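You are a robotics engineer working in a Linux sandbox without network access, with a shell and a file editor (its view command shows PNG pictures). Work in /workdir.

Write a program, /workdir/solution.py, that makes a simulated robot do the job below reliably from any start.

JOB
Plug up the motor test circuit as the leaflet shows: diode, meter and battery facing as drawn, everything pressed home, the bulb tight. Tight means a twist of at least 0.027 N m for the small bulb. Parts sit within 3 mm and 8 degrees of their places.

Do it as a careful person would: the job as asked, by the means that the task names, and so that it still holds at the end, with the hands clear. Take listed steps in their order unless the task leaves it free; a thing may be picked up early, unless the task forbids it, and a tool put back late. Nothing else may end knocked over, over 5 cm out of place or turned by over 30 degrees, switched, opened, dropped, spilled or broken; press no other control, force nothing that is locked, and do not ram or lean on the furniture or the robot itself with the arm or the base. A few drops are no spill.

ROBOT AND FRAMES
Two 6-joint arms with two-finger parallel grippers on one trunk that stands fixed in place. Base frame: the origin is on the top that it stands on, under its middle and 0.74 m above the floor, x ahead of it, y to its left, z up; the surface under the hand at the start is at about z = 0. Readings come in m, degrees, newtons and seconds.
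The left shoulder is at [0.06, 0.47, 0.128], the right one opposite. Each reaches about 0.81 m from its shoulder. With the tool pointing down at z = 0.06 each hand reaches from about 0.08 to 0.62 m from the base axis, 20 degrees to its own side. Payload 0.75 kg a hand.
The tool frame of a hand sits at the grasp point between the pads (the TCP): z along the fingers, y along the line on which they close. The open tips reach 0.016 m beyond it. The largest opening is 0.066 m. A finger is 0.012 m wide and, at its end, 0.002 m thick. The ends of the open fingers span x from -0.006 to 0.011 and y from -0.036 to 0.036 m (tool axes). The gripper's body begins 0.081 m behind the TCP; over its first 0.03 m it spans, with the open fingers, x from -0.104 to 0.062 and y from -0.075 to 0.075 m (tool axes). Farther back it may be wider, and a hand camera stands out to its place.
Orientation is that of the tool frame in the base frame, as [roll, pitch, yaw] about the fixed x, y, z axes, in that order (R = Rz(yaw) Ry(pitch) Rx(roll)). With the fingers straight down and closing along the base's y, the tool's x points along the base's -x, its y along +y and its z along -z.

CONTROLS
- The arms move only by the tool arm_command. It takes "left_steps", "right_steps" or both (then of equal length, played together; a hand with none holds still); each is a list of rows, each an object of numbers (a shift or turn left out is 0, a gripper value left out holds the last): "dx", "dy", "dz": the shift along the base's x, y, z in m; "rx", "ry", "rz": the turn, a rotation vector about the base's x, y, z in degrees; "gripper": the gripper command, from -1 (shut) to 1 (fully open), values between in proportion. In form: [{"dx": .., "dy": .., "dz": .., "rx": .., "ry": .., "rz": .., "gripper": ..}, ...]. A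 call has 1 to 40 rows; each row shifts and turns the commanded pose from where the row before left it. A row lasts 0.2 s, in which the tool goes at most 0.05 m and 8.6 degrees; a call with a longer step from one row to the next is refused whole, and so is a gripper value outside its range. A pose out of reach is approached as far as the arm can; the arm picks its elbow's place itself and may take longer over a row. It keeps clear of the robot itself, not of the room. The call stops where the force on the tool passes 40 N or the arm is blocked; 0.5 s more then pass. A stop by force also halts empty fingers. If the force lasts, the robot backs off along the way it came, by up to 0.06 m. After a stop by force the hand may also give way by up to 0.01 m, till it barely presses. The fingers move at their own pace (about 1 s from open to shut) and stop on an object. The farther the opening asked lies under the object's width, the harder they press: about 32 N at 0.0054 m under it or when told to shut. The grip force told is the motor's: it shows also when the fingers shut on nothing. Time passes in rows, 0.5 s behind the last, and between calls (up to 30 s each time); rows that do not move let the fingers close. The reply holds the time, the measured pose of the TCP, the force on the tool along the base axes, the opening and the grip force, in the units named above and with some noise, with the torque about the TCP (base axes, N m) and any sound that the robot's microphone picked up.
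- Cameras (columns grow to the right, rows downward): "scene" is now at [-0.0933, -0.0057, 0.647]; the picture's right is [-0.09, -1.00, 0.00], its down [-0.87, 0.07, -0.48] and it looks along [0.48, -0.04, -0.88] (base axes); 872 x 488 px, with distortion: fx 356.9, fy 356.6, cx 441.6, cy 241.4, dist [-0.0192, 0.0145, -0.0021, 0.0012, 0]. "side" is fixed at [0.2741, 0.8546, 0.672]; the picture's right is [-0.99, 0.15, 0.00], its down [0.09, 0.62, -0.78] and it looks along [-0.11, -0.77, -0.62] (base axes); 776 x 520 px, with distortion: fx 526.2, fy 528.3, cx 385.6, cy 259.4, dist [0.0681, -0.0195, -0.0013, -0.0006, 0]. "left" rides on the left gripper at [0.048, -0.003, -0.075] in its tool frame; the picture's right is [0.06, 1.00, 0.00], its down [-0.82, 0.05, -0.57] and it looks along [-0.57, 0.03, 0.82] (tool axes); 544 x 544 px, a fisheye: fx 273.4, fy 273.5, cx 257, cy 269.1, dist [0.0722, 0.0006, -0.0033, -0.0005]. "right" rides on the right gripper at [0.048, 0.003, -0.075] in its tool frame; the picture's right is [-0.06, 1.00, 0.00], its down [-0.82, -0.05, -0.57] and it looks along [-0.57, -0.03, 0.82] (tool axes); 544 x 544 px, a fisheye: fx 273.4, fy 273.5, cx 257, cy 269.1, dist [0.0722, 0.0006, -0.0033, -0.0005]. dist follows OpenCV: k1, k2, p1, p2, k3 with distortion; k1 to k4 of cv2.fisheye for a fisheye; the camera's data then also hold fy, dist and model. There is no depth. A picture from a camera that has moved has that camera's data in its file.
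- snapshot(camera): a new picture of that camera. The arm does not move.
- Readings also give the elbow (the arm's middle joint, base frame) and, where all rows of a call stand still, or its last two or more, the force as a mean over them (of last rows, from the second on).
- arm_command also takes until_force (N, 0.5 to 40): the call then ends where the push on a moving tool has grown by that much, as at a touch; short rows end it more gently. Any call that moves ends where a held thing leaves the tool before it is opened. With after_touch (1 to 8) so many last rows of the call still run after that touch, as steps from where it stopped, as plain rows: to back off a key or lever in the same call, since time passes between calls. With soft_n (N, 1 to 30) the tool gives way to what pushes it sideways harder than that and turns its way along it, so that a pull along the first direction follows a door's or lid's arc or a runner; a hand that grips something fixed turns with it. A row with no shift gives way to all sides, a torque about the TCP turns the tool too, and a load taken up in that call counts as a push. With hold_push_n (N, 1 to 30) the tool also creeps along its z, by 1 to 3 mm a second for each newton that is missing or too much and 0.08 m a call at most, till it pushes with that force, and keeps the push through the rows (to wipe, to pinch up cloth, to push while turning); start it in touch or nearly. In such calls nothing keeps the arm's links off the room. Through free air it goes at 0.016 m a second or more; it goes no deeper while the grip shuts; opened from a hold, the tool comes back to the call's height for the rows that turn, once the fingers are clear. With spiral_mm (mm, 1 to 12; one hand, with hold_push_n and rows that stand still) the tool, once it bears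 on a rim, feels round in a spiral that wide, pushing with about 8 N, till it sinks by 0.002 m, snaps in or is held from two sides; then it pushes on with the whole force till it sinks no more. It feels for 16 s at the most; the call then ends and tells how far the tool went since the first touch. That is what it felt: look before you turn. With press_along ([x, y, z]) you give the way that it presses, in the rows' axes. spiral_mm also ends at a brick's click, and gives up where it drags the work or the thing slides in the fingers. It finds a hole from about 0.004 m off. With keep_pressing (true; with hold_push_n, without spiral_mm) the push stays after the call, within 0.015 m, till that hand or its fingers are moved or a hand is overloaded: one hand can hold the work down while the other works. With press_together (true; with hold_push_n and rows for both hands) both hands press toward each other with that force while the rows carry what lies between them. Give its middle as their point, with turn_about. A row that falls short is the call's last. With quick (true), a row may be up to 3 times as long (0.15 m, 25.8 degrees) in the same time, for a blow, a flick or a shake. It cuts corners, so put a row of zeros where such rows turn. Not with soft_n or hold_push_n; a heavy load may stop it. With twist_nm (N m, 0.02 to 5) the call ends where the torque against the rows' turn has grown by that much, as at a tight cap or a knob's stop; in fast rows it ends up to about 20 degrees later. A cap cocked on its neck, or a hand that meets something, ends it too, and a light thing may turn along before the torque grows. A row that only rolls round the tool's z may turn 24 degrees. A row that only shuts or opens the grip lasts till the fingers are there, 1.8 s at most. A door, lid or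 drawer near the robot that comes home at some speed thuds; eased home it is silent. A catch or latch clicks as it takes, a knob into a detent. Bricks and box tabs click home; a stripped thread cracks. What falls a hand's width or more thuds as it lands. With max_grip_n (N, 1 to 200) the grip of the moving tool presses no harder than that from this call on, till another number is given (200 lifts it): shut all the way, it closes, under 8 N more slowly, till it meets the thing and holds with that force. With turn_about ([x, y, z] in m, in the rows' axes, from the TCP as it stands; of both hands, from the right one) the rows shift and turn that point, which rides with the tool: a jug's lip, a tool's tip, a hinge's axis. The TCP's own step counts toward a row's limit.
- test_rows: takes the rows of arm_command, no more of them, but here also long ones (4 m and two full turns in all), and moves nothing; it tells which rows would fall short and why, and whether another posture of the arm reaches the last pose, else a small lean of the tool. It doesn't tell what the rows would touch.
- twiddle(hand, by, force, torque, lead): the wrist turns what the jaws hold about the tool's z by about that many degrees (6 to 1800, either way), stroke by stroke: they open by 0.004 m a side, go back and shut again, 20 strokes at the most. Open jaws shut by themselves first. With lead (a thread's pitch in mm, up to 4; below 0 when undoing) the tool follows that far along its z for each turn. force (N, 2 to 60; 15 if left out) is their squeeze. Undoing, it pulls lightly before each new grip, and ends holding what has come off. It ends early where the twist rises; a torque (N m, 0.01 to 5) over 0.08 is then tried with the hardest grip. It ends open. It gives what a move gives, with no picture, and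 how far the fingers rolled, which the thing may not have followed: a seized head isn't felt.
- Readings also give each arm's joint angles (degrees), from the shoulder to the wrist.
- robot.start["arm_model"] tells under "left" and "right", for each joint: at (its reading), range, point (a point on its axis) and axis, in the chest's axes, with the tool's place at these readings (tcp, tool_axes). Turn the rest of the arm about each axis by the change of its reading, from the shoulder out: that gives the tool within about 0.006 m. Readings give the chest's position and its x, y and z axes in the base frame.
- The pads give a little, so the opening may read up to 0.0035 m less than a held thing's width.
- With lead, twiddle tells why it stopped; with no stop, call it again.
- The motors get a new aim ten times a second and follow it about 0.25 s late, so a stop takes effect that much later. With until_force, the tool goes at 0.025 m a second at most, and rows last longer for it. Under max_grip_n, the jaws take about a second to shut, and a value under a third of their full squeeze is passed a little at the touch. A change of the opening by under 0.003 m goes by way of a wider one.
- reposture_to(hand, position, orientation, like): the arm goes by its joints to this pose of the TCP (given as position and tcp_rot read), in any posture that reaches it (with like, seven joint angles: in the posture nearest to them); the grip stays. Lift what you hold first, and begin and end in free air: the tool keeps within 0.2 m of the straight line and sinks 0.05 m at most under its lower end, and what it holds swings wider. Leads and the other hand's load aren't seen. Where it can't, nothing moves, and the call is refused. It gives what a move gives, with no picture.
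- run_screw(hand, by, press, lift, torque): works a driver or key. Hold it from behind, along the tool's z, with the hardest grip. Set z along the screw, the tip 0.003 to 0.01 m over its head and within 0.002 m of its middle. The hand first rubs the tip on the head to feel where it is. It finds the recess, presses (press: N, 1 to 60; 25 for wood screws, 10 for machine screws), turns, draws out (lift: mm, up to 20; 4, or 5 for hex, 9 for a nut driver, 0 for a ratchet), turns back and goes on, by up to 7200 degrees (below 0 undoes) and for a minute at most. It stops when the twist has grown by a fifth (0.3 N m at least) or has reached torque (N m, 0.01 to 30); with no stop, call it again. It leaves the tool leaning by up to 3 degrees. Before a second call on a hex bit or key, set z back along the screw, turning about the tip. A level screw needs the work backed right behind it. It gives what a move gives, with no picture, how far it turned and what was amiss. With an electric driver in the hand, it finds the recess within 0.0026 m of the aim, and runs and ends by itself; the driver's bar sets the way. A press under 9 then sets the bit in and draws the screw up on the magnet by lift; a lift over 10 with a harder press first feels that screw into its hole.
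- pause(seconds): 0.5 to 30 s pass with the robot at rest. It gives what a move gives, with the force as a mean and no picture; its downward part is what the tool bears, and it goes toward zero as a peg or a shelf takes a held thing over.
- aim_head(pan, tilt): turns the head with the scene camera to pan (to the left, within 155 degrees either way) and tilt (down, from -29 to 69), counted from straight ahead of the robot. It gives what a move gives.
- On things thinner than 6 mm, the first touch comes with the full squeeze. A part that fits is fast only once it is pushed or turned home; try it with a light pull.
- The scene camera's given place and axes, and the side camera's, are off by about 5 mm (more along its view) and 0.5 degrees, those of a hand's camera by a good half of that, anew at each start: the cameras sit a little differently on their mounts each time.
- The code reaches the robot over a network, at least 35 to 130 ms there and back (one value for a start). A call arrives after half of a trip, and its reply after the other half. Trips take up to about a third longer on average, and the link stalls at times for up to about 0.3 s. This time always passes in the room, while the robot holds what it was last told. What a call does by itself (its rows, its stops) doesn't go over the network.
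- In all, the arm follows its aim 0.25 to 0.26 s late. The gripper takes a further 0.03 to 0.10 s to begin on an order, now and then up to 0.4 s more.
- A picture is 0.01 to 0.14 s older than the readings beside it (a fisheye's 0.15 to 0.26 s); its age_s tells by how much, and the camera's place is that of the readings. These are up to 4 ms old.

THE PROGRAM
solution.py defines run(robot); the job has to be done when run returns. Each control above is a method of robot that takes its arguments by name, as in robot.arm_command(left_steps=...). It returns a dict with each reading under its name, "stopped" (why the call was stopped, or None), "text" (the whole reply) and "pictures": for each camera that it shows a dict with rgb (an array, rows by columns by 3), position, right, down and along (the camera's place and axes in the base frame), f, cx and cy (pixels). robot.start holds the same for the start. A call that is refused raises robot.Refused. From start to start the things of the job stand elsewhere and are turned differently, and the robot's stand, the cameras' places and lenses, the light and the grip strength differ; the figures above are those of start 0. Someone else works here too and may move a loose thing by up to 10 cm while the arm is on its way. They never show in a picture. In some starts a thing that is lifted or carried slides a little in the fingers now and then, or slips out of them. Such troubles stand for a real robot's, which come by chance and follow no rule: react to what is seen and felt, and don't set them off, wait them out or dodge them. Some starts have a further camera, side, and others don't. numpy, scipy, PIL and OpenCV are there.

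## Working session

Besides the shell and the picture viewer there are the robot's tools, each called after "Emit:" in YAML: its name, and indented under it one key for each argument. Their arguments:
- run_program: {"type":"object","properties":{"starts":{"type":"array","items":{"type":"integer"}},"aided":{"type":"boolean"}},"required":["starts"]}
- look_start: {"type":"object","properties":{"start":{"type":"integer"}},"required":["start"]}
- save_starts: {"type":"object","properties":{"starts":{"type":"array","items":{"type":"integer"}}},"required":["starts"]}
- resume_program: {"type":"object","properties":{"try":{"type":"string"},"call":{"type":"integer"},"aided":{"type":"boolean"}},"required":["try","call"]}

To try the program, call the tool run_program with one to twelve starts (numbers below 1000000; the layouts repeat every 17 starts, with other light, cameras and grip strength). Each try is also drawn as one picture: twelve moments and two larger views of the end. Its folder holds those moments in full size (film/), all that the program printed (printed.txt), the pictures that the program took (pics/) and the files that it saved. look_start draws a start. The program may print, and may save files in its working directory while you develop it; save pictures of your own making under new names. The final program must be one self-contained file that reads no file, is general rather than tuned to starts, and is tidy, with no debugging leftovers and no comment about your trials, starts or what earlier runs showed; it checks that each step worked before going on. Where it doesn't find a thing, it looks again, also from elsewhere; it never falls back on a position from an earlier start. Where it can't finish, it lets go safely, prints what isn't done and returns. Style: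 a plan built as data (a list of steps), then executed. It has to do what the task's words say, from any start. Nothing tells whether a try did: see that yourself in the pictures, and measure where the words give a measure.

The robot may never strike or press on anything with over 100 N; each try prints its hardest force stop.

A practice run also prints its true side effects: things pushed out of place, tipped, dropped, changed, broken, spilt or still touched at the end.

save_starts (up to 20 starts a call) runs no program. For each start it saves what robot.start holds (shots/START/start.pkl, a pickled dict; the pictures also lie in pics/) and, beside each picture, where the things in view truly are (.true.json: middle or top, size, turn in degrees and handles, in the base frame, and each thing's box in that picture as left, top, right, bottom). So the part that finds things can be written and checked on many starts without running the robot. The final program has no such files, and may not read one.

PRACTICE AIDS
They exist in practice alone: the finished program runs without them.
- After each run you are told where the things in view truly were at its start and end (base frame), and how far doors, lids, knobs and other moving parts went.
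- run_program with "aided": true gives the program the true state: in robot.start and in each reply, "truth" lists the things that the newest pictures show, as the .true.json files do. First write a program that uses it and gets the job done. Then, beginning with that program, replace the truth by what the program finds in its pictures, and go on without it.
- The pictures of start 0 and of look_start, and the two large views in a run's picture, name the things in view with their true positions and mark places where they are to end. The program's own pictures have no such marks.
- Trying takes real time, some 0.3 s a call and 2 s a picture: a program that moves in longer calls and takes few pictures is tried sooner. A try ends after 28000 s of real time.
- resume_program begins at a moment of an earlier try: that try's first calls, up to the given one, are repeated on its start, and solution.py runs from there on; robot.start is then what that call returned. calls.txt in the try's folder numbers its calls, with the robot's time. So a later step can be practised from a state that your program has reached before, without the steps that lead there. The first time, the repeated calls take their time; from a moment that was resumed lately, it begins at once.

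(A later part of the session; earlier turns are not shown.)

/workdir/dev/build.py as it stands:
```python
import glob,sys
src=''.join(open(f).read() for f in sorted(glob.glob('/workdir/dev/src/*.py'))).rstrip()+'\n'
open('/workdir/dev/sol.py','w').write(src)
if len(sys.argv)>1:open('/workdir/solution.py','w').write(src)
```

```bash
cd /workdir; cat runs/019_start1/printed.txt | tail; cut -c1-210 runs/019_start1/trace.txt | grep -v "glide\|spread\|follow"
```

```text
cpu 5 wall 594
161   0.0 ===== set_in bulb 1 1 cpu 1 wall 335
161   0.0  route bulb 156 3804 cost 1.0 l/w15/l0/c1.0+0.0/g6.5 l/w15/l0/c1.0+0.0/g6.5
165 291.4  refit #1 bulb moved [2.1 0.9 0.4] [-0.2 -0.1  0.1] score 136 share 1.00 len 53
165 291.4  refit #2 bulb moved [1.9 0.8 0.6] [-0.2 -0.4  0.3] score 121 share 1.00 len 53
169 297.0   shut left 18.0 -> 13.9 17.3 moved [ 0.2 -0.2  0.6] [-0.2 -0.  -0. ]
171 299.1   registered 3 [-1.9 -0.8 -0.6]
171 299.1  inhand #3 bulb moved(tool) [ 2.   0.3 -2.1] [ 0.1 -0.4  0. ] score 73 share 1.00 len 28
174 309.2   registered 8 [-0.9 -1.8 -0.8]
174 309.2  inhand #4 bulb moved(tool) [ 0.7  0.1 -1. ] [-1.1  0.5  0.1] score 79 share 0.95 len 28
174 309.2  route bulb 1 3815 cost 1.9 l/w15/l0/c0.0+0.0/g5.0 l/w15/l1/c0.0+1.9/g6.5
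178 331.3    ! arm_command ['the left tool went since the first touch: [0.0004, -0.0011, -0.0022]']
178 331.3   bear left 5 {'spiral_mm': 3} - went [ 0.  -3.4 -7. ] [-2.7 -1.3 -0. ] open 13.9 part z 67.4
181 334.5   registered 10 [-0.9 -1.4 -1.8]
181 334.5  refit #5 bulb moved [ 0.2 -0.2  1.7] [-0.3  0.1  0.1] score 75 share 0.86 len 45
181 334.5  TRUTH board [0.29, -0.05, 0.024] -90.0 holder(0,35 z22 t0 y-90) bulb(0,35 z57 t0 y102)
181 334.5 ===== screw_tight bulb 1 1 cpu 3 wall 422
185 345.0   registered 10 [-1.9 -0.7 -0.6]
185 345.0  refit #6 bulb moved [-0.2  0.1  0.4] [-0.7 -0.5 -0.3] score 90 share 0.88 len 53
190 351.6   shut left 18.0 -> 14.0 15.4 moved [-1.2 -0.8 -0.6] [0. 0. 0.]
191 359.6   bear left 1.5 {'twist_nm': 0.06} - went [-0.3 -0.6 -1.6] [-0.5 -0.3 40.2] open 14.0 tool [-0.2 34.6 77. ]
191 359.6   wind 320 False Tz 0.04
197 373.1   registered 12 [-1.7 -0.6 -0.5]
197 373.1  refit #7 bulb moved [ 0.  -0.6  0.5] [-0.1  0.2  0.1] score 79 share 0.92 len 46
202 378.9   shut left 18.0 -> 14.0 15.6 moved [-1.4 -1.2 -0.2] [0. 0. 0.]
203 386.4   bear left 1.5 {'twist_nm': 0.06} - went [-1.3  0.1 -2.2] [-0.9  0.2 40.1] open 14.0 tool [-0.6 35.5 80.2]
203 386.4   wind 320 False Tz 0.01
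209 399.9   registered 10 [-1.8 -0.5 -0.4]
209 399.9  refit #8 bulb moved [-0.1 -0.7 -1.1] [-0.1 -0.6  0.2] score 96 share 0.97 len 54
214 406.5   shut left 18.0 -> 13.7 15.9 moved [-0.3  0.1  0.3] [0. 0. 0.]
215 416.1    ! arm_command ['stopped in row 27 (left hand): the torque grew by the amount asked; the commanded pose is now the measured one']
215 416.1   bear left 1.5 {'twist_nm': 0.06} - went [-2.  -2.2 -2.1] [-0.7  0.  95.9] open 13.8 tool [-1.3 34.2 75.9]
215 416.1   wind 264 True Tz -0.11
220 427.2   registered 9 [-1.8 -0.7 -0.4]
220 427.2  refit #9 bulb moved [ 0.2 -0.8 -1.9] [0.5 0.2 0.2] score 87 share 0.90 len 52
225 433.5   shut left 18.0 -> 14.0 16.1 moved [-0.9 -0.3 -0.2] [0. 0. 0.]
226 434.5    ! arm_command ['stopped in row 3 (left hand): the torque grew by the amount asked; the commanded pose is now the measured one']
226 434.5   bear left 1.5 {'twist_nm': 0.06} - went [-0.1  0.   0.1] [-0.   0.1 -6.6] open 13.8 tool [ 0.7 35.9 82.1]
226 434.5   wind 7 True Tz -0.04
228 437.5  TRUTH board [0.29, -0.051, 0.024] -90.0 holder(0,36 z22 t0 y-90) bulb(0,36 z52 t0 y-77)
228 437.5 ===== press_home bulb holder 1 1 cpu 4 wall 577
231 442.1   registered 7 [-0.6  1.  -0.3]
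235 448.7   bear left 22 {} - went [ 0.3  0.1 -6.8] [-1.   0.2  0.1] open 25.4 tool [ 3.3 34.7 66.6]
236 450.4  TRUTH board [0.29, -0.051, 0.024] -90.0 holder(0,36 z22 t0 y-90) bulb(0,36 z52 t0 y-70)
```

```bash
cd /workdir/dev; python3 build.py; cp full.py ../solution.py; wc -l src/*; cat full.py | head -50; cat src/90_plan*
```

```text
   121 src/10_head.py
   191 src/20_body.py
   109 src/30_parts.py
    37 src/35_hand.py
   399 src/40_vision.py
   222 src/50_arm.py
   153 src/55_calib.py
    50 src/58_survey.py
   135 src/60_space.py
   218 src/70_grasp.py
   140 src/75_scout.py
   283 src/80_job.py
    72 src/90_plan.py
  2130 total
import sys,importlib.util,traceback,time
def _load(name,path):
    sp=importlib.util.spec_from_file_location(name,path);m=importlib.util.module_from_spec(sp);sys.modules[name]=m;sp.loader.exec_module(m);return m
tr=_load('trace_dev','/workdir/dev/trace.py');sol=_load('sol','/workdir/dev/sol.py');tr.install(sol);log=tr.log
from sol import *
def run(robot):
    try:sol.run(tr.spy(robot))
    except Exception:log(traceback.format_exc());print(traceback.format_exc()[-500:])
    print('cpu %.0f wall %.0f'%(time.process_time(),time.time()-tr.T0))
# ---------------------------------------------------------------- the plan

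ATTEMPTS = 9


@dataclass(eq=False)
class Step:
    """An action on a part over a socket; rows run from far to near and columns from left to right.

    The part ends at the level above the board, facing as given, a stroke below its first touch.
    The push is in newtons and the twist in newton metres.
    """
    action: object
    kind: Kind
    row: int
    column: int
    facing: float = -90 * DEG
    level: float = 0.0
    stroke: float = 13.8 * MM
    push: float = 22
    twist: float = 0.0

    @property
    def seats(self):
        """All the poses in which the part is in its place."""
        count = 12 if self.level else self.kind.symmetry
        return shift(SOCKETS[self.row, self.column] + self.level * Z) @ about(Z, self.facing + np.arange(count) * 2 * np.pi / count)

    def holds(self, arms, grasps, space):
        return bench_holds(arms, grasps, self.seats, space.obstacles())


SET_IN, SCREW_TIGHT, PRESS_HOME = Worker.set_in, Worker.screw_tight, Worker.press_home
PLAN = [
    Step(SET_IN, LINK, 0, 3),
    Step(SET_IN, LINK, 1, 0),
    Step(SET_IN, LINK, 1, 3),
    Step(SET_IN, LINK, 2, 2),
    Step(SET_IN, DIODE, 0, 2, facing=90 * DEG),
    Step(SET_IN, RESISTOR, 1, 2),
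    Step(SET_IN, METER, 0, 0),
    Step(SET_IN, HOLDER, 1, 1),
    Step(SET_IN, BULB, 1, 1, level=30 * MM, stroke=5.5 * MM, push=5),
    Step(SCREW_TIGHT, BULB, 1, 1, level=26 * MM, twist=0.06),
    Step(PRESS_HOME, HOLDER, 1, 1),
    Step(SET_IN, CONTROL, 2, 3),
    Step(SET_IN, FUSE, 2, 1),
    Step(SET_IN, KNOB, 2, 3, level=21 * MM, stroke=11 * MM),
    Step(SET_IN, MOTOR, 0, 1),
    Step(SET_IN, PROPELLER, 0, 1, level=58 * MM, stroke=8 * MM, push=15),
    Step(SET_IN, BATTERY, 2, 0),
]


def run(robot):
    rig, worker, to_do = Rig(robot), None, list(PLAN)
    try:
        scout = Scout(rig)
        worker = Worker(rig, scout)
        for kind in KINDS:
            scout.follow_leads(kind, sum(step.kind is kind and step.action is SET_IN for step in PLAN), scout.survey, 2)
        while to_do:
            worker.carry_out(to_do[0])
            to_do.pop(0)
    except Setback as setback:
        print(f"Giving up: {setback}. Not done: {', '.join(step.kind.name for step in to_do)}.")
    try:
        for arm in rig.arms if worker else ():
            worker.lay_down(arm)
            worker.space.park(arm)
    except Setback as setback:
        print(f"The hands could not be taken clear: {setback}.")
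```

```bash
cd /workdir/dev; cat src/80_job*
```

```text
# ---------------------------------------------------------------- handling

HALF_TURN = about(Z, np.pi)


def differ(a, b, most_shift, most_turn):
    return distance(a, b) > most_shift or angle(a, b) > most_turn


class Worker:
    """Picks up parts, passes them from hand to hand and sets them in their places."""

    def __init__(self, rig, scout):
        self.rig, self.scout, self.space = rig, scout, scout.space
        self.astray = None

    @property
    def holder(self):
        return next((arm for arm in self.rig.arms if arm.load), None)

    def carry_out(self, step):
        for _ in range(ATTEMPTS):
            try:
                return step.action(self, step)
            except Setback as setback:
                print(f"{step.kind.name}: {setback}")
                self.take_stock()
        raise Setback(f"the {step.kind.name} could not be dealt with")

    def take_stock(self):
        """Notes a part that has slipped out of the fingers."""
        arm = self.holder
        if arm and arm.opening < 0.5 * arm.grasp.width:
            self.astray, arm.load = (arm.load.kind, arm.tool[:3, 3]), None

    @contextmanager
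    def reaching(self, arm):
        """Takes the hand back to where it is now if anything goes wrong, with open fingers unless it has a load."""
        tool, opening = arm.tool, arm.opening
        try:
            yield
        except Setback:
            self.take_stock()
            if not arm.load:
                self.rig.spread(arm, max(opening, arm.opening + 6 * MM))
            self.rig.glide(arm, tool)
            raise

    def sight_board(self, arm, slack):
        """A view by this hand, put right by the landmarks in it; and the pose that turns bench poses into the arm's own."""
        view = self.rig.look(arm, slack)
        if view.eye[2] < 0.25:
            view, _, _ = registered(view, (3 * MM, 1.5 * MM), 2 * WOBBLE)
        return view, arm.tool @ arm.eye @ inverse(view.camera)

    # ------------------------------------------------------------ taking

    def fetch(self, step, ends):
        """Picks up a part for the step; gives the rest of its route."""
        near = step.seats[0, :3, 3]
        if self.astray:
            (kind, near), self.astray = self.astray, None
            self.scout.find(kind, len(self.space.lying(kind)) + 1, near)
        self.scout.find(step.kind, 1, None)
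        parts = sorted(self.space.lying(step.kind), key=lambda part: np.linalg.norm(part.core - near))
        if not parts:
            raise Setback("it is not to be found")
        for part in parts:
            _, route = cheapest_route(part.kind, self.rig.arms, self.starts(part), ends, self.space.skyline())
            if route:
                self.pick(part, route[0])
                return route[1:]
        self.make_room(parts[0])
        raise Setback("there was no way to its place from where it lay")

    def starts(self, part):
        return bench_holds(self.rig.arms, grasps_of(part.kind), [part.place], self.space.obstacles([part]))

    def make_room(self, wanted):
        """Moves the part, or else a neighbour that is in the way of the fingers, to where both arms can get at it."""
        for part in sorted(self.space.loose, key=lambda part: np.linalg.norm(part.core - wanted.core)):
            starts = self.starts(part) if np.linalg.norm(part.core - wanted.core) < 0.07 else None
            if starts:
                self.pick(part, starts[0])
                self.check_load(starts[0].arm, self.rig.look(starts[0].arm, 0.15 * MM))
                return self.lay_down(starts[0].arm, part.place @ inverse(starts[0].arm.load.place))
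        self.space.loose.remove(wanted)
        self.astray = wanted.kind, wanted.core

    def pick(self, part, hold):
        arm, rig = hold.arm, self.rig
        self.space.travel(arm, hold.tool @ shift(-45 * MM * Z))
        rig.spread(arm, hold.opening)
        self.space.loose.remove(part)
        self.astray = part.kind, part.core
        view = rig.look(arm, 0.2 * MM)
        firm = firmness(np.eye(4), (3, 3, 0.7), (1, 1, 3))
        fit = refit(part.kind, [view], part.place, firm)
        if not believable(fit, -25) or differ(fit.place, part.place, 4 * MM, 8 * DEG):
            self.scout.duds.append(part.core)
            raise Setback("it is not where it was")
        for earlier in part.views:
            earlier.slack = 1.2 * MM
        part.place = hold.place = refit(part.kind, [*part.views, view], part.place, firm).place
        with self.reaching(arm):
            rig.approach(arm, hold.tool, hold.tool[:3, 2])
            self.shut_on(arm, hold.grasp, part)
        self.astray = None
        rig.glide(arm, shift(45 * MM * Z) @ arm.tool, 10 * MM)

    def shut_on(self, arm, grasp, part):
        """Shuts the fingers on a part whose pose is known, and takes it as the load if it is between them."""
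        self.rig.shut(arm, part.kind.squeeze)
        if not grasp.width - 4.5 * MM < arm.opening < grasp.width + 2.5 * MM:
            raise Setback("the fingers missed it")
        place = inverse(arm.tool) @ part.place
        across = place[:3, :3] @ grasp.tool[:3, 1]
        contact = apply(place, grasp.contact)
        place = shift(contact * [1, 0, 1]) @ pose(turn(np.cross(across, Y))) @ shift(-contact) @ place
        arm.load, arm.grasp = Part(part.kind, place, sureness=part.sureness), grasp

    def check_load(self, arm, view):
        """Measures how the part lies in the hand and which way it faces; lays it down if it is not made out."""
        load, tool = arm.load, view.camera @ inverse(arm.eye)
        fit = search_grip(load.kind, view, tool, tool @ load.place)
        if load.kind.symmetry == 1:
            other = refit(load.kind, [view], fit.place @ HALF_TURN, firmness(tool, (3, 1, 3), (2, 8, 2)))
            load.sureness += fit.score - other.score
            if load.sureness < 0:
                fit, load.sureness = other, -load.sureness
        if not believable(fit, -25) or abs(arm.opening - arm.grasp.width) > 4.5 * MM:
            self.lay_down(arm)
            raise Setback("it is not in the hand as it was")
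        load.place = inverse(tool) @ fit.place

    def lay_down(self, arm, attitude=DOWN):
        """Lays what the hand holds on a free spot, with the tool leaning as in the given pose."""
        self.take_stock()
        if arm.load:
            tool, floor = self.space.free_spot(arm, attitude)
            self.space.travel(arm, tool)
            drop = apply(arm.tool @ arm.load.place, arm.load.kind.body.corners)[:, 2].min() - floor
            self.rig.glide(arm, shift((12 * MM - min(drop, 80 * MM)) * Z) @ arm.tool)
            self.rig.bear_down(arm, 2)
            self.astray = arm.load.kind, arm.tool[:3, 3]
            self.let_go(arm, arm.opening + 12 * MM)

    def let_go(self, arm, opening, back=55 * MM):
        arm.load = None
        self.rig.spread(arm, opening)
        self.rig.glide(arm, arm.tool @ shift(-back * Z))

    # ------------------------------------------------------------ carrying

    def set_in(self, step):
        """Fetches a part, takes it along its route and sets it in place; plans anew whenever it has slid."""
        ends = step.holds(self.rig.arms, grasps_of(step.kind), self.space)
        route = None if self.holder else self.fetch(step, ends)
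        for _ in range(12):
            arm = self.holder
            view, bias = self.sight_board(arm, 0.15 * MM)
            self.check_load(arm, view)
            if not route or differ(inverse(arm.load.place), arm.grasp.tool, 3 * MM, 6 * DEG):
                route = self.route_onward(arm, step, ends)
            lift = step.stroke + 22 * MM if len(route) == 1 else 0
            tool = shift(lift * Z) @ route[0].place @ inverse(arm.load.place)
            if differ(arm.tool, tool, 20 * MM, 8 * DEG):
                self.space.travel(arm, tool)
            elif len(route) > 1:
                self.pass_over(arm, route.pop(0), view)
            else:
                return self.insert(step, route[0], bias)
        raise Setback("it does not stay put in the fingers")

    def route_onward(self, arm, step, ends):
        """The cheapest route for the part as it now lies in the hand; lays it down if there is none."""
        tool = inverse(arm.load.place)
        arm.grasp = Grasp(tool, arm.grasp.width, apply(tool @ inverse(arm.grasp.tool), arm.grasp.contact))
        start = Hold(arm, arm.grasp, arm.tool @ arm.load.place)
        direct = step.holds([arm], [arm.grasp], self.space) if arm.load.kind is step.kind else []
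        for hold in direct:
            hold.cost += 0.1 * np.abs(arm.joints_for(hold.tool) - arm.q).max()
        route = arm.load.kind is step.kind and cheapest_route(step.kind, self.rig.arms, [start], direct + ends, self.space.skyline())[1]
        if not route:
            self.lay_down(arm)
            raise Setback("no way to its place from this grasp")
        return route[1:]

    def pass_over(self, giver, hold, own):
        """Hands the part over, with the view of it that the giver has just taken."""
        taker, rig, load = hold.arm, self.rig, giver.load
        self.space.travel(taker, giver.tool @ load.place @ hold.grasp.tool @ shift(-55 * MM * Z))
        rig.spread(taker, hold.opening)
        own.slack = 2 * MM
        place = own.camera @ inverse(giver.eye) @ load.place
        with self.reaching(taker):
            for stages, within in (((25 * MM,), 4 * MM), ((10 * MM, 3 * MM, 0), 1.1 * MM)):
                fit = refit(load.kind, [own, rig.look(taker, 0.2 * MM)], place, firmness(place, [2.5] * 3, [1] * 3))
                if not believable(fit, -25):
                    raise Setback(f"the {taker.hand} camera does not see it")
                goal = fit.place @ hold.grasp.tool
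                rig.approach(taker, goal, goal[:3, 2], stages, within)
            self.shut_on(taker, hold.grasp, Part(load.kind, fit.place, sureness=load.sureness))
        self.let_go(giver, giver.grasp.width + 2 * PASS_GAPE, 70 * MM)

    # ------------------------------------------------------------ setting in place

    def insert(self, step, hold, bias):
        """Feels the held part into its place, lets it go and checks it; presses it home if it has not snapped in."""
        arm, rig, snaps = hold.arm, self.rig, self.rig.snaps
        home = bias @ hold.place @ inverse(arm.load.place)
        with self.reaching(arm):
            rig.approach(arm, shift((step.stroke + 2 * MM) * Z) @ home, -Z)
            rig.bear_down(arm, step.push, [{"dx": 0}], spiral_mm=3)
            if rig.snaps == snaps and arm.tool[2, 3] - home[2, 3] > step.stroke - 3.5 * MM:
                raise Setback("it did not go in")
        part = Part(step.kind, hold.place, sureness=arm.load.sureness)
        self.astray = part.kind, part.core
        self.let_go(arm, hold.opening)
        self.check_seat(part, self.sight_board(arm, 0.3 * MM)[0])
        if rig.snaps == snaps and step.kind in SHOULDERS:
            self.press_home(step)

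    def check_seat(self, part, view):
        """Notes the part as seated if this view, or else two more, show it in its place and facing the right way."""
        if part in self.space.seated:
            self.space.seated.remove(part)
        self.astray = part.kind, part.core
        firm = firmness(part.place, (1, 1, 3), (3, 3, 3))
        for views in (lambda: [view], lambda: self.scout.close_views(part.core)):
            views = views()
            fit = refit(part.kind, views, part.place, firm)
            lead = fit.score - refit(part.kind, views, fit.place @ HALF_TURN, firm).score if part.kind.symmetry == 1 else 0
            if believable(fit) and lead + min(part.sureness, 20) >= 0 and not differ(fit.place, part.place, 6 * MM, 10 * DEG):
                self.space.seated.append(part)
                self.astray = None
                return
        raise Setback("it does not sit in its place")

    def seated_for(self, step):
        return next((part for part in self.space.seated
                     if part.kind is step.kind and distance(part.place, step.seats[0]) < 8 * MM), None)

    def press_home(self, step):
        """Presses a seated part down with the fingertips."""
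        part = self.seated_for(step)
        hold = bench_holds(self.rig.arms, presses_of(part.kind), [part.place], self.space.obstacles([part]))[0]
        arm = hold.arm
        self.space.travel(arm, shift(45 * MM * Z) @ hold.tool)
        self.rig.spread(arm, hold.grasp.width)
        _, bias = self.sight_board(arm, 0.3 * MM)
        with self.reaching(arm):
            self.rig.approach(arm, shift(7 * MM * Z) @ bias @ hold.tool, -Z, within=2 * MM)
            self.rig.bear_down(arm, 22)
        self.rig.glide(arm, shift(45 * MM * Z) @ arm.tool)

    def screw_tight(self, step):
        """Turns a seated bulb in long strokes until the twist has stopped one, and at once the next from a fresh grip."""
        if not self.seated_for(step):
            self.set_in(next(earlier for earlier in PLAN if earlier.kind is step.kind))
        part, rig = self.seated_for(step), self.rig
        tool = shift(step.seats[0, :3, 3] + (TIP[2] + 2 * MM) * Z) @ DOWN
        arm = min(rig.arms, key=lambda arm: arm.strain(tool))
        tool = arm.tool_at(np.r_[arm.joints_for(tool)[:5], -arm.side * FULL_ROLL])
        width = np.ptp(part.kind.body.corners[:, 0])
        stopped_before = False
        for _ in range(8):
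            self.space.travel(arm, shift(40 * MM * Z) @ tool)
            rig.spread(arm, width + 13 * MM)
            view, bias = self.sight_board(arm, 0.3 * MM)
            self.check_seat(part, view)
            with self.reaching(arm):
                rig.approach(arm, bias @ tool, -Z, (22 * MM, 10 * MM, 3 * MM, 0), 3.5 * MM)
                rig.shut(arm, part.kind.squeeze)
                turned, stopped = rig.wind(arm, step.twist)
            held = abs(arm.opening - width) < 3.5 * MM
            self.let_go(arm, width + 13 * MM, 40 * MM)
            if held and stopped and stopped_before and turned < 60 * DEG:
                return
            stopped_before = stopped
        raise Setback("it does not get tight")
```

Emit:
run_program:
  starts: [1,2,3,4]
  aided: true

```text
start 1: the program ran to its end; ended at 687 s after 342 calls; force stops 1, the hardest at 40 N; side effects: none; picture: runs/020_start1/film.png
truly, at the start (base frame, m): link plug middle [0.14, 0.347, 0.007], turned 3.0 degrees; current meter middle [0.332, 0.339, 0.019], turned 132.0 degrees; bulb holder middle [0.224, 0.361, 0.01], turned 49.0 degrees; link plug middle [0.234, 0.144, 0.019], turned 59.0 degrees; fuse plug middle [0.208, 0.195, 0.022], turned -72.0 degrees; battery plug middle [0.407, 0.341, 0.022], turned -96.0 degrees; diode plug middle [0.39, -0.467, 0.018], turned 18.0 degrees; link plug middle [0.23, -0.448, 0.018], turned -14.0 degrees; resistor plug middle [0.213, -0.223, 0.022], turned -177.0 degrees; motor plug middle [0.275, -0.345, 0.028], turned -18.0 degrees; link plug middle [0.128, -0.183, 0.019], turned 51.0 degrees; speed control middle [0.458, -0.418, 0.02], turned -106.0 degrees; small bulb middle [0.401, 0.237, 0.026], turned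 48.0 degrees; control knob middle [0.148, 0.163, 0.02], turned 121.0 degrees; test propeller middle [0.174, -0.32, 0.027], turned -90.0 degrees; motor test board middle [0.29, -0.05, 0.024], turned -90.0 degrees
truly, at the end (base frame, m): link plug middle [0.065, 0.075, 0.007], turned -42.0 degrees; current meter middle [0.332, 0.339, 0.019], turned 132.0 degrees; bulb holder middle [0.224, 0.361, 0.01], turned 49.0 degrees; link plug middle [0.291, 0.057, 0.04], turned -90.0 degrees; fuse plug middle [0.208, 0.195, 0.022], turned -72.0 degrees; battery plug middle [0.406, 0.341, 0.021], turned -96.0 degrees; diode plug middle [0.39, -0.467, 0.018], turned 18.0 degrees; link plug middle [0.29, -0.159, 0.04], turned -90.0 degrees; resistor plug middle [0.213, -0.223, 0.022], turned -177.0 degrees; motor plug middle [0.275, -0.346, 0.028], turned -18.0 degrees; link plug middle [0.346, -0.159, 0.04], turned 90.0 degrees; speed control middle [0.458, -0.418, 0.02], turned -106.0 degrees; small bulb middle [0.401, 0.237, 0.026], turned 48.0 degrees; control knob middle [0.148, 0.163, 0.02], turned 121.0 degrees; test propeller middle [0.174, -0.321, 0.027], turned -90.0 degrees; blue club t-shirt middle [0.57, -0.462, 0.037], its own corners (two of the hem, then the upper outer ends) [[0.583, -0.529, 0.002], [0.552, -0.485, 0.002], [0.561, -0.352, 0.001], [0.634, -0.476, 0.005]], the middle of its top edge [0.577, -0.425, 0.056], 17% lying open
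link: it did not go in
link: it did not go in
link: it did not go in
link: it did not go in
link: it did not go in
link: it did not go in
link: it did not go in
link: it did not go in
link: it did not go in
Giving up: the link could not be dealt with. Not done: link, diode, resistor, meter, bulb holder, bulb, bulb, bulb holder, speed control, fuse, knob, motor, propeller, battery.
cpu 74 wall 1323

start 2: the program ran to its end; ended at 2987 s after 1782 calls; force stops 0; side effects: none; picture: runs/020_start2/film.png
truly, at the start (base frame, m): link plug middle [0.267, 0.306, 0.019], turned -9.0 degrees; current meter middle [0.392, 0.331, 0.019], turned -141.0 degrees; bulb holder middle [0.327, 0.112, 0.032], turned 2.0 degrees; link plug middle [0.172, 0.372, 0.007], turned 29.0 degrees; fuse plug middle [0.307, 0.369, 0.018], turned 149.0 degrees; battery plug middle [0.077, 0.189, 0.015], turned -142.0 degrees; diode plug middle [0.282, -0.447, 0.018], turned 88.0 degrees; link plug middle [0.094, -0.299, 0.007], turned -152.0 degrees; resistor plug middle [0.224, -0.238, 0.022], turned 63.0 degrees; motor plug middle [0.075, -0.241, 0.016], turned -16.0 degrees; link plug middle [0.442, -0.282, 0.014], turned -177.0 degrees; speed control middle [0.275, -0.345, 0.027], turned 108.0 degrees; small bulb middle [0.426, 0.141, 0.026], turned 132.0 degrees; control knob middle [0.415, 0.048, 0.02], turned -38.0 degrees; test propeller middle [0.174, -0.32, 0.027], turned -90.0 degrees; motor test board middle [0.29, -0.05, 0.024], turned -90.0 degrees
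truly, at the end (base frame, m): link plug middle [0.291, 0.058, 0.04], turned -90.0 degrees; current meter middle [0.347, 0.057, 0.041], turned -90.0 degrees; bulb holder middle [0.291, -0.015, 0.042], turned 90.0 degrees; link plug middle [0.234, -0.086, 0.04], turned -90.0 degrees; fuse plug middle [0.235, -0.014, 0.041], turned 90.0 degrees; battery plug middle [0.077, 0.189, 0.015], turned -142.0 degrees; diode plug middle [0.346, -0.087, 0.04], turned -90.0 degrees; link plug middle [0.29, -0.159, 0.04], turned 90.0 degrees; resistor plug middle [0.29, -0.087, 0.04], turned 90.0 degrees; motor plug middle [0.347, -0.015, 0.062], turned -90.0 degrees; link plug middle [0.346, -0.159, 0.04], turned -90.0 degrees; speed control middle [0.234, -0.159, 0.045], turned 90.0 degrees; small bulb middle [0.291, -0.015, 0.067], turned -25.0 degrees; control knob middle [0.234, -0.159, 0.065], turned 151.0 degrees; test propeller middle [0.349, -0.008, 0.096], turned 180.0 degrees; blue club t-shirt middle [0.57, -0.462, 0.037], its own corners (two of the hem, then the upper outer ends) [[0.583, -0.529, 0.002], [0.552, -0.485, 0.002], [0.561, -0.352, 0.001], [0.634, -0.476, 0.005]], the middle of its top edge [0.577, -0.425, 0.056], 17% lying open
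link: it did not go in
propeller: it does not sit in its place
propeller: it is not to be found
propeller: it is not to be found
propeller: it is not to be found
propeller: it is not to be found
propeller: it is not to be found
propeller: it is not to be found
propeller: it is not to be found
propeller: it is not to be found
Giving up: the propeller could not be dealt with. Not done: propeller, battery.
cpu 282 wall 4964

start 3: the program ran to its end; ended at 1386 s after 763 calls; force stops 0; side effects: none; picture: runs/020_start3/film.png
truly, at the start (base frame, m): link plug middle [0.182, 0.171, 0.019], turned 179.0 degrees; current meter middle [0.302, 0.274, 0.027], turned -11.0 degrees; bulb holder middle [0.279, 0.185, 0.022], turned 158.0 degrees; link plug middle [0.42, 0.399, 0.018], turned 175.0 degrees; fuse plug middle [0.154, 0.291, 0.018], turned -73.0 degrees; battery plug middle [0.396, 0.216, 0.027], turned -83.0 degrees; diode plug middle [0.392, -0.43, 0.01], turned -171.0 degrees; link plug middle [0.311, -0.29, 0.019], turned -39.0 degrees; resistor plug middle [0.151, -0.242, 0.01], turned -132.0 degrees; motor plug middle [0.254, -0.358, 0.026], turned 180.0 degrees; link plug middle [0.435, -0.386, 0.013], turned -93.0 degrees; speed control middle [0.461, -0.359, 0.035], turned 178.0 degrees; small bulb middle [0.198, 0.347, 0.026], turned -101.0 degrees; control knob middle [0.249, 0.389, 0.011], turned 5.0 degrees; test propeller middle [0.224, -0.27, 0.027], turned -90.0 degrees; motor test board middle [0.34, 0.0, 0.024], turned -90.0 degrees
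truly, at the end (base frame, m): link plug middle [0.341, 0.108, 0.04], turned -90.0 degrees; current meter middle [0.397, 0.108, 0.041], turned -90.0 degrees; bulb holder middle [0.341, 0.036, 0.042], turned -90.0 degrees; link plug middle [0.284, -0.035, 0.04], turned -90.0 degrees; fuse plug middle [0.284, 0.037, 0.04], turned 90.0 degrees; battery plug middle [0.397, 0.216, 0.027], turned -83.0 degrees; diode plug middle [0.396, -0.036, 0.04], turned -90.0 degrees; link plug middle [0.396, -0.108, 0.04], turned -90.0 degrees; resistor plug middle [0.34, -0.036, 0.04], turned 90.0 degrees; motor plug middle [0.255, -0.359, 0.026], turned 180.0 degrees; link plug middle [0.34, -0.108, 0.04], turned -90.0 degrees; speed control middle [0.284, -0.108, 0.046], turned -90.0 degrees; small bulb middle [0.341, 0.036, 0.067], turned -30.0 degrees; control knob middle [0.249, 0.389, 0.011], turned 5.0 degrees; test propeller middle [0.224, -0.271, 0.027], turned -90.0 degrees; green club t-shirt middle [0.619, 0.41, 0.035], its own corners (two of the hem, then the upper outer ends) [[0.538, 0.415, 0.002], [0.614, 0.433, 0.001], [0.635, 0.312, 0.001], [0.558, 0.483, 0.003]], the middle of its top edge [0.71, 0.358, 0.002], 17% lying open
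link: the fingers missed it
fuse: the right arm was stopped: out of reach
knob: the left arm was stopped: out of reach
knob: the left arm was stopped: out of reach
knob: the left arm was stopped: out of reach
knob: the left arm was stopped: out of reach
knob: the left arm was stopped: out of reach
knob: the left arm was stopped: out of reach
knob: the left arm was stopped: out of reach
knob: the left arm was stopped: out of reach
knob: the left arm was stopped: out of reach
Giving up: the knob could not be dealt with. Not done: knob, motor, propeller, battery.
cpu 138 wall 2386

start 4: the program ran to its end; ended at 1143 s after 631 calls; force stops 1, the hardest at 40 N; side effects: none; picture: runs/020_start4/film.png
truly, at the start (base frame, m): link plug middle [0.278, 0.238, 0.019], turned 100.0 degrees; current meter middle [0.089, 0.238, 0.019], turned 12.0 degrees; bulb holder middle [0.428, 0.266, 0.022], turned -111.0 degrees; link plug middle [0.155, -0.072, 0.019], turned -135.0 degrees; fuse plug middle [0.312, 0.288, 0.032], turned 74.0 degrees; battery plug middle [0.172, 0.068, 0.027], turned 69.0 degrees; diode plug middle [0.485, -0.37, 0.01], turned 69.0 degrees; link plug middle [0.364, -0.452, 0.007], turned -4.0 degrees; resistor plug middle [0.329, -0.228, 0.022], turned -156.0 degrees; motor plug middle [0.122, -0.249, 0.04], turned 76.0 degrees; link plug middle [0.417, -0.432, 0.018], turned -32.0 degrees; speed control middle [0.349, -0.372, 0.029], turned 80.0 degrees; small bulb middle [0.108, 0.193, 0.014], turned -101.0 degrees; control knob middle [0.435, 0.34, 0.008], turned 95.0 degrees; test propeller middle [0.174, -0.32, 0.027], turned -90.0 degrees; motor test board middle [0.29, -0.05, 0.024], turned -90.0 degrees
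truly, at the end (base frame, m): link plug middle [0.29, 0.059, 0.04], turned -90.0 degrees; current meter middle [0.346, 0.058, 0.041], turned -90.0 degrees; bulb holder middle [0.29, -0.014, 0.042], turned -90.0 degrees; link plug middle [0.346, -0.157, 0.04], turned -90.0 degrees; fuse plug middle [0.234, -0.014, 0.04], turned -90.0 degrees; battery plug middle [0.234, 0.058, 0.044], turned -90.0 degrees; diode plug middle [0.346, -0.085, 0.04], turned -90.0 degrees; link plug middle [0.234, -0.085, 0.04], turned 90.0 degrees; resistor plug middle [0.29, -0.086, 0.04], turned -90.0 degrees; motor plug middle [0.346, -0.013, 0.062], turned 90.0 degrees; link plug middle [0.29, -0.158, 0.04], turned -90.0 degrees; speed control middle [0.234, -0.157, 0.045], turned 90.0 degrees; small bulb middle [0.29, -0.014, 0.067], turned 62.0 degrees; control knob middle [0.234, -0.157, 0.065], turned 159.0 degrees; test propeller middle [0.351, -0.013, 0.099], turned -159.0 degrees; blue club t-shirt middle [0.57, -0.462, 0.037], its own corners (two of the hem, then the upper outer ends) [[0.582, -0.53, 0.002], [0.552, -0.485, 0.002], [0.56, -0.352, 0.001], [0.633, -0.476, 0.005]], the middle of its top edge [0.577, -0.425, 0.056], 17% lying open
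knob: it does not sit in its place
cpu 120 wall 2048
```

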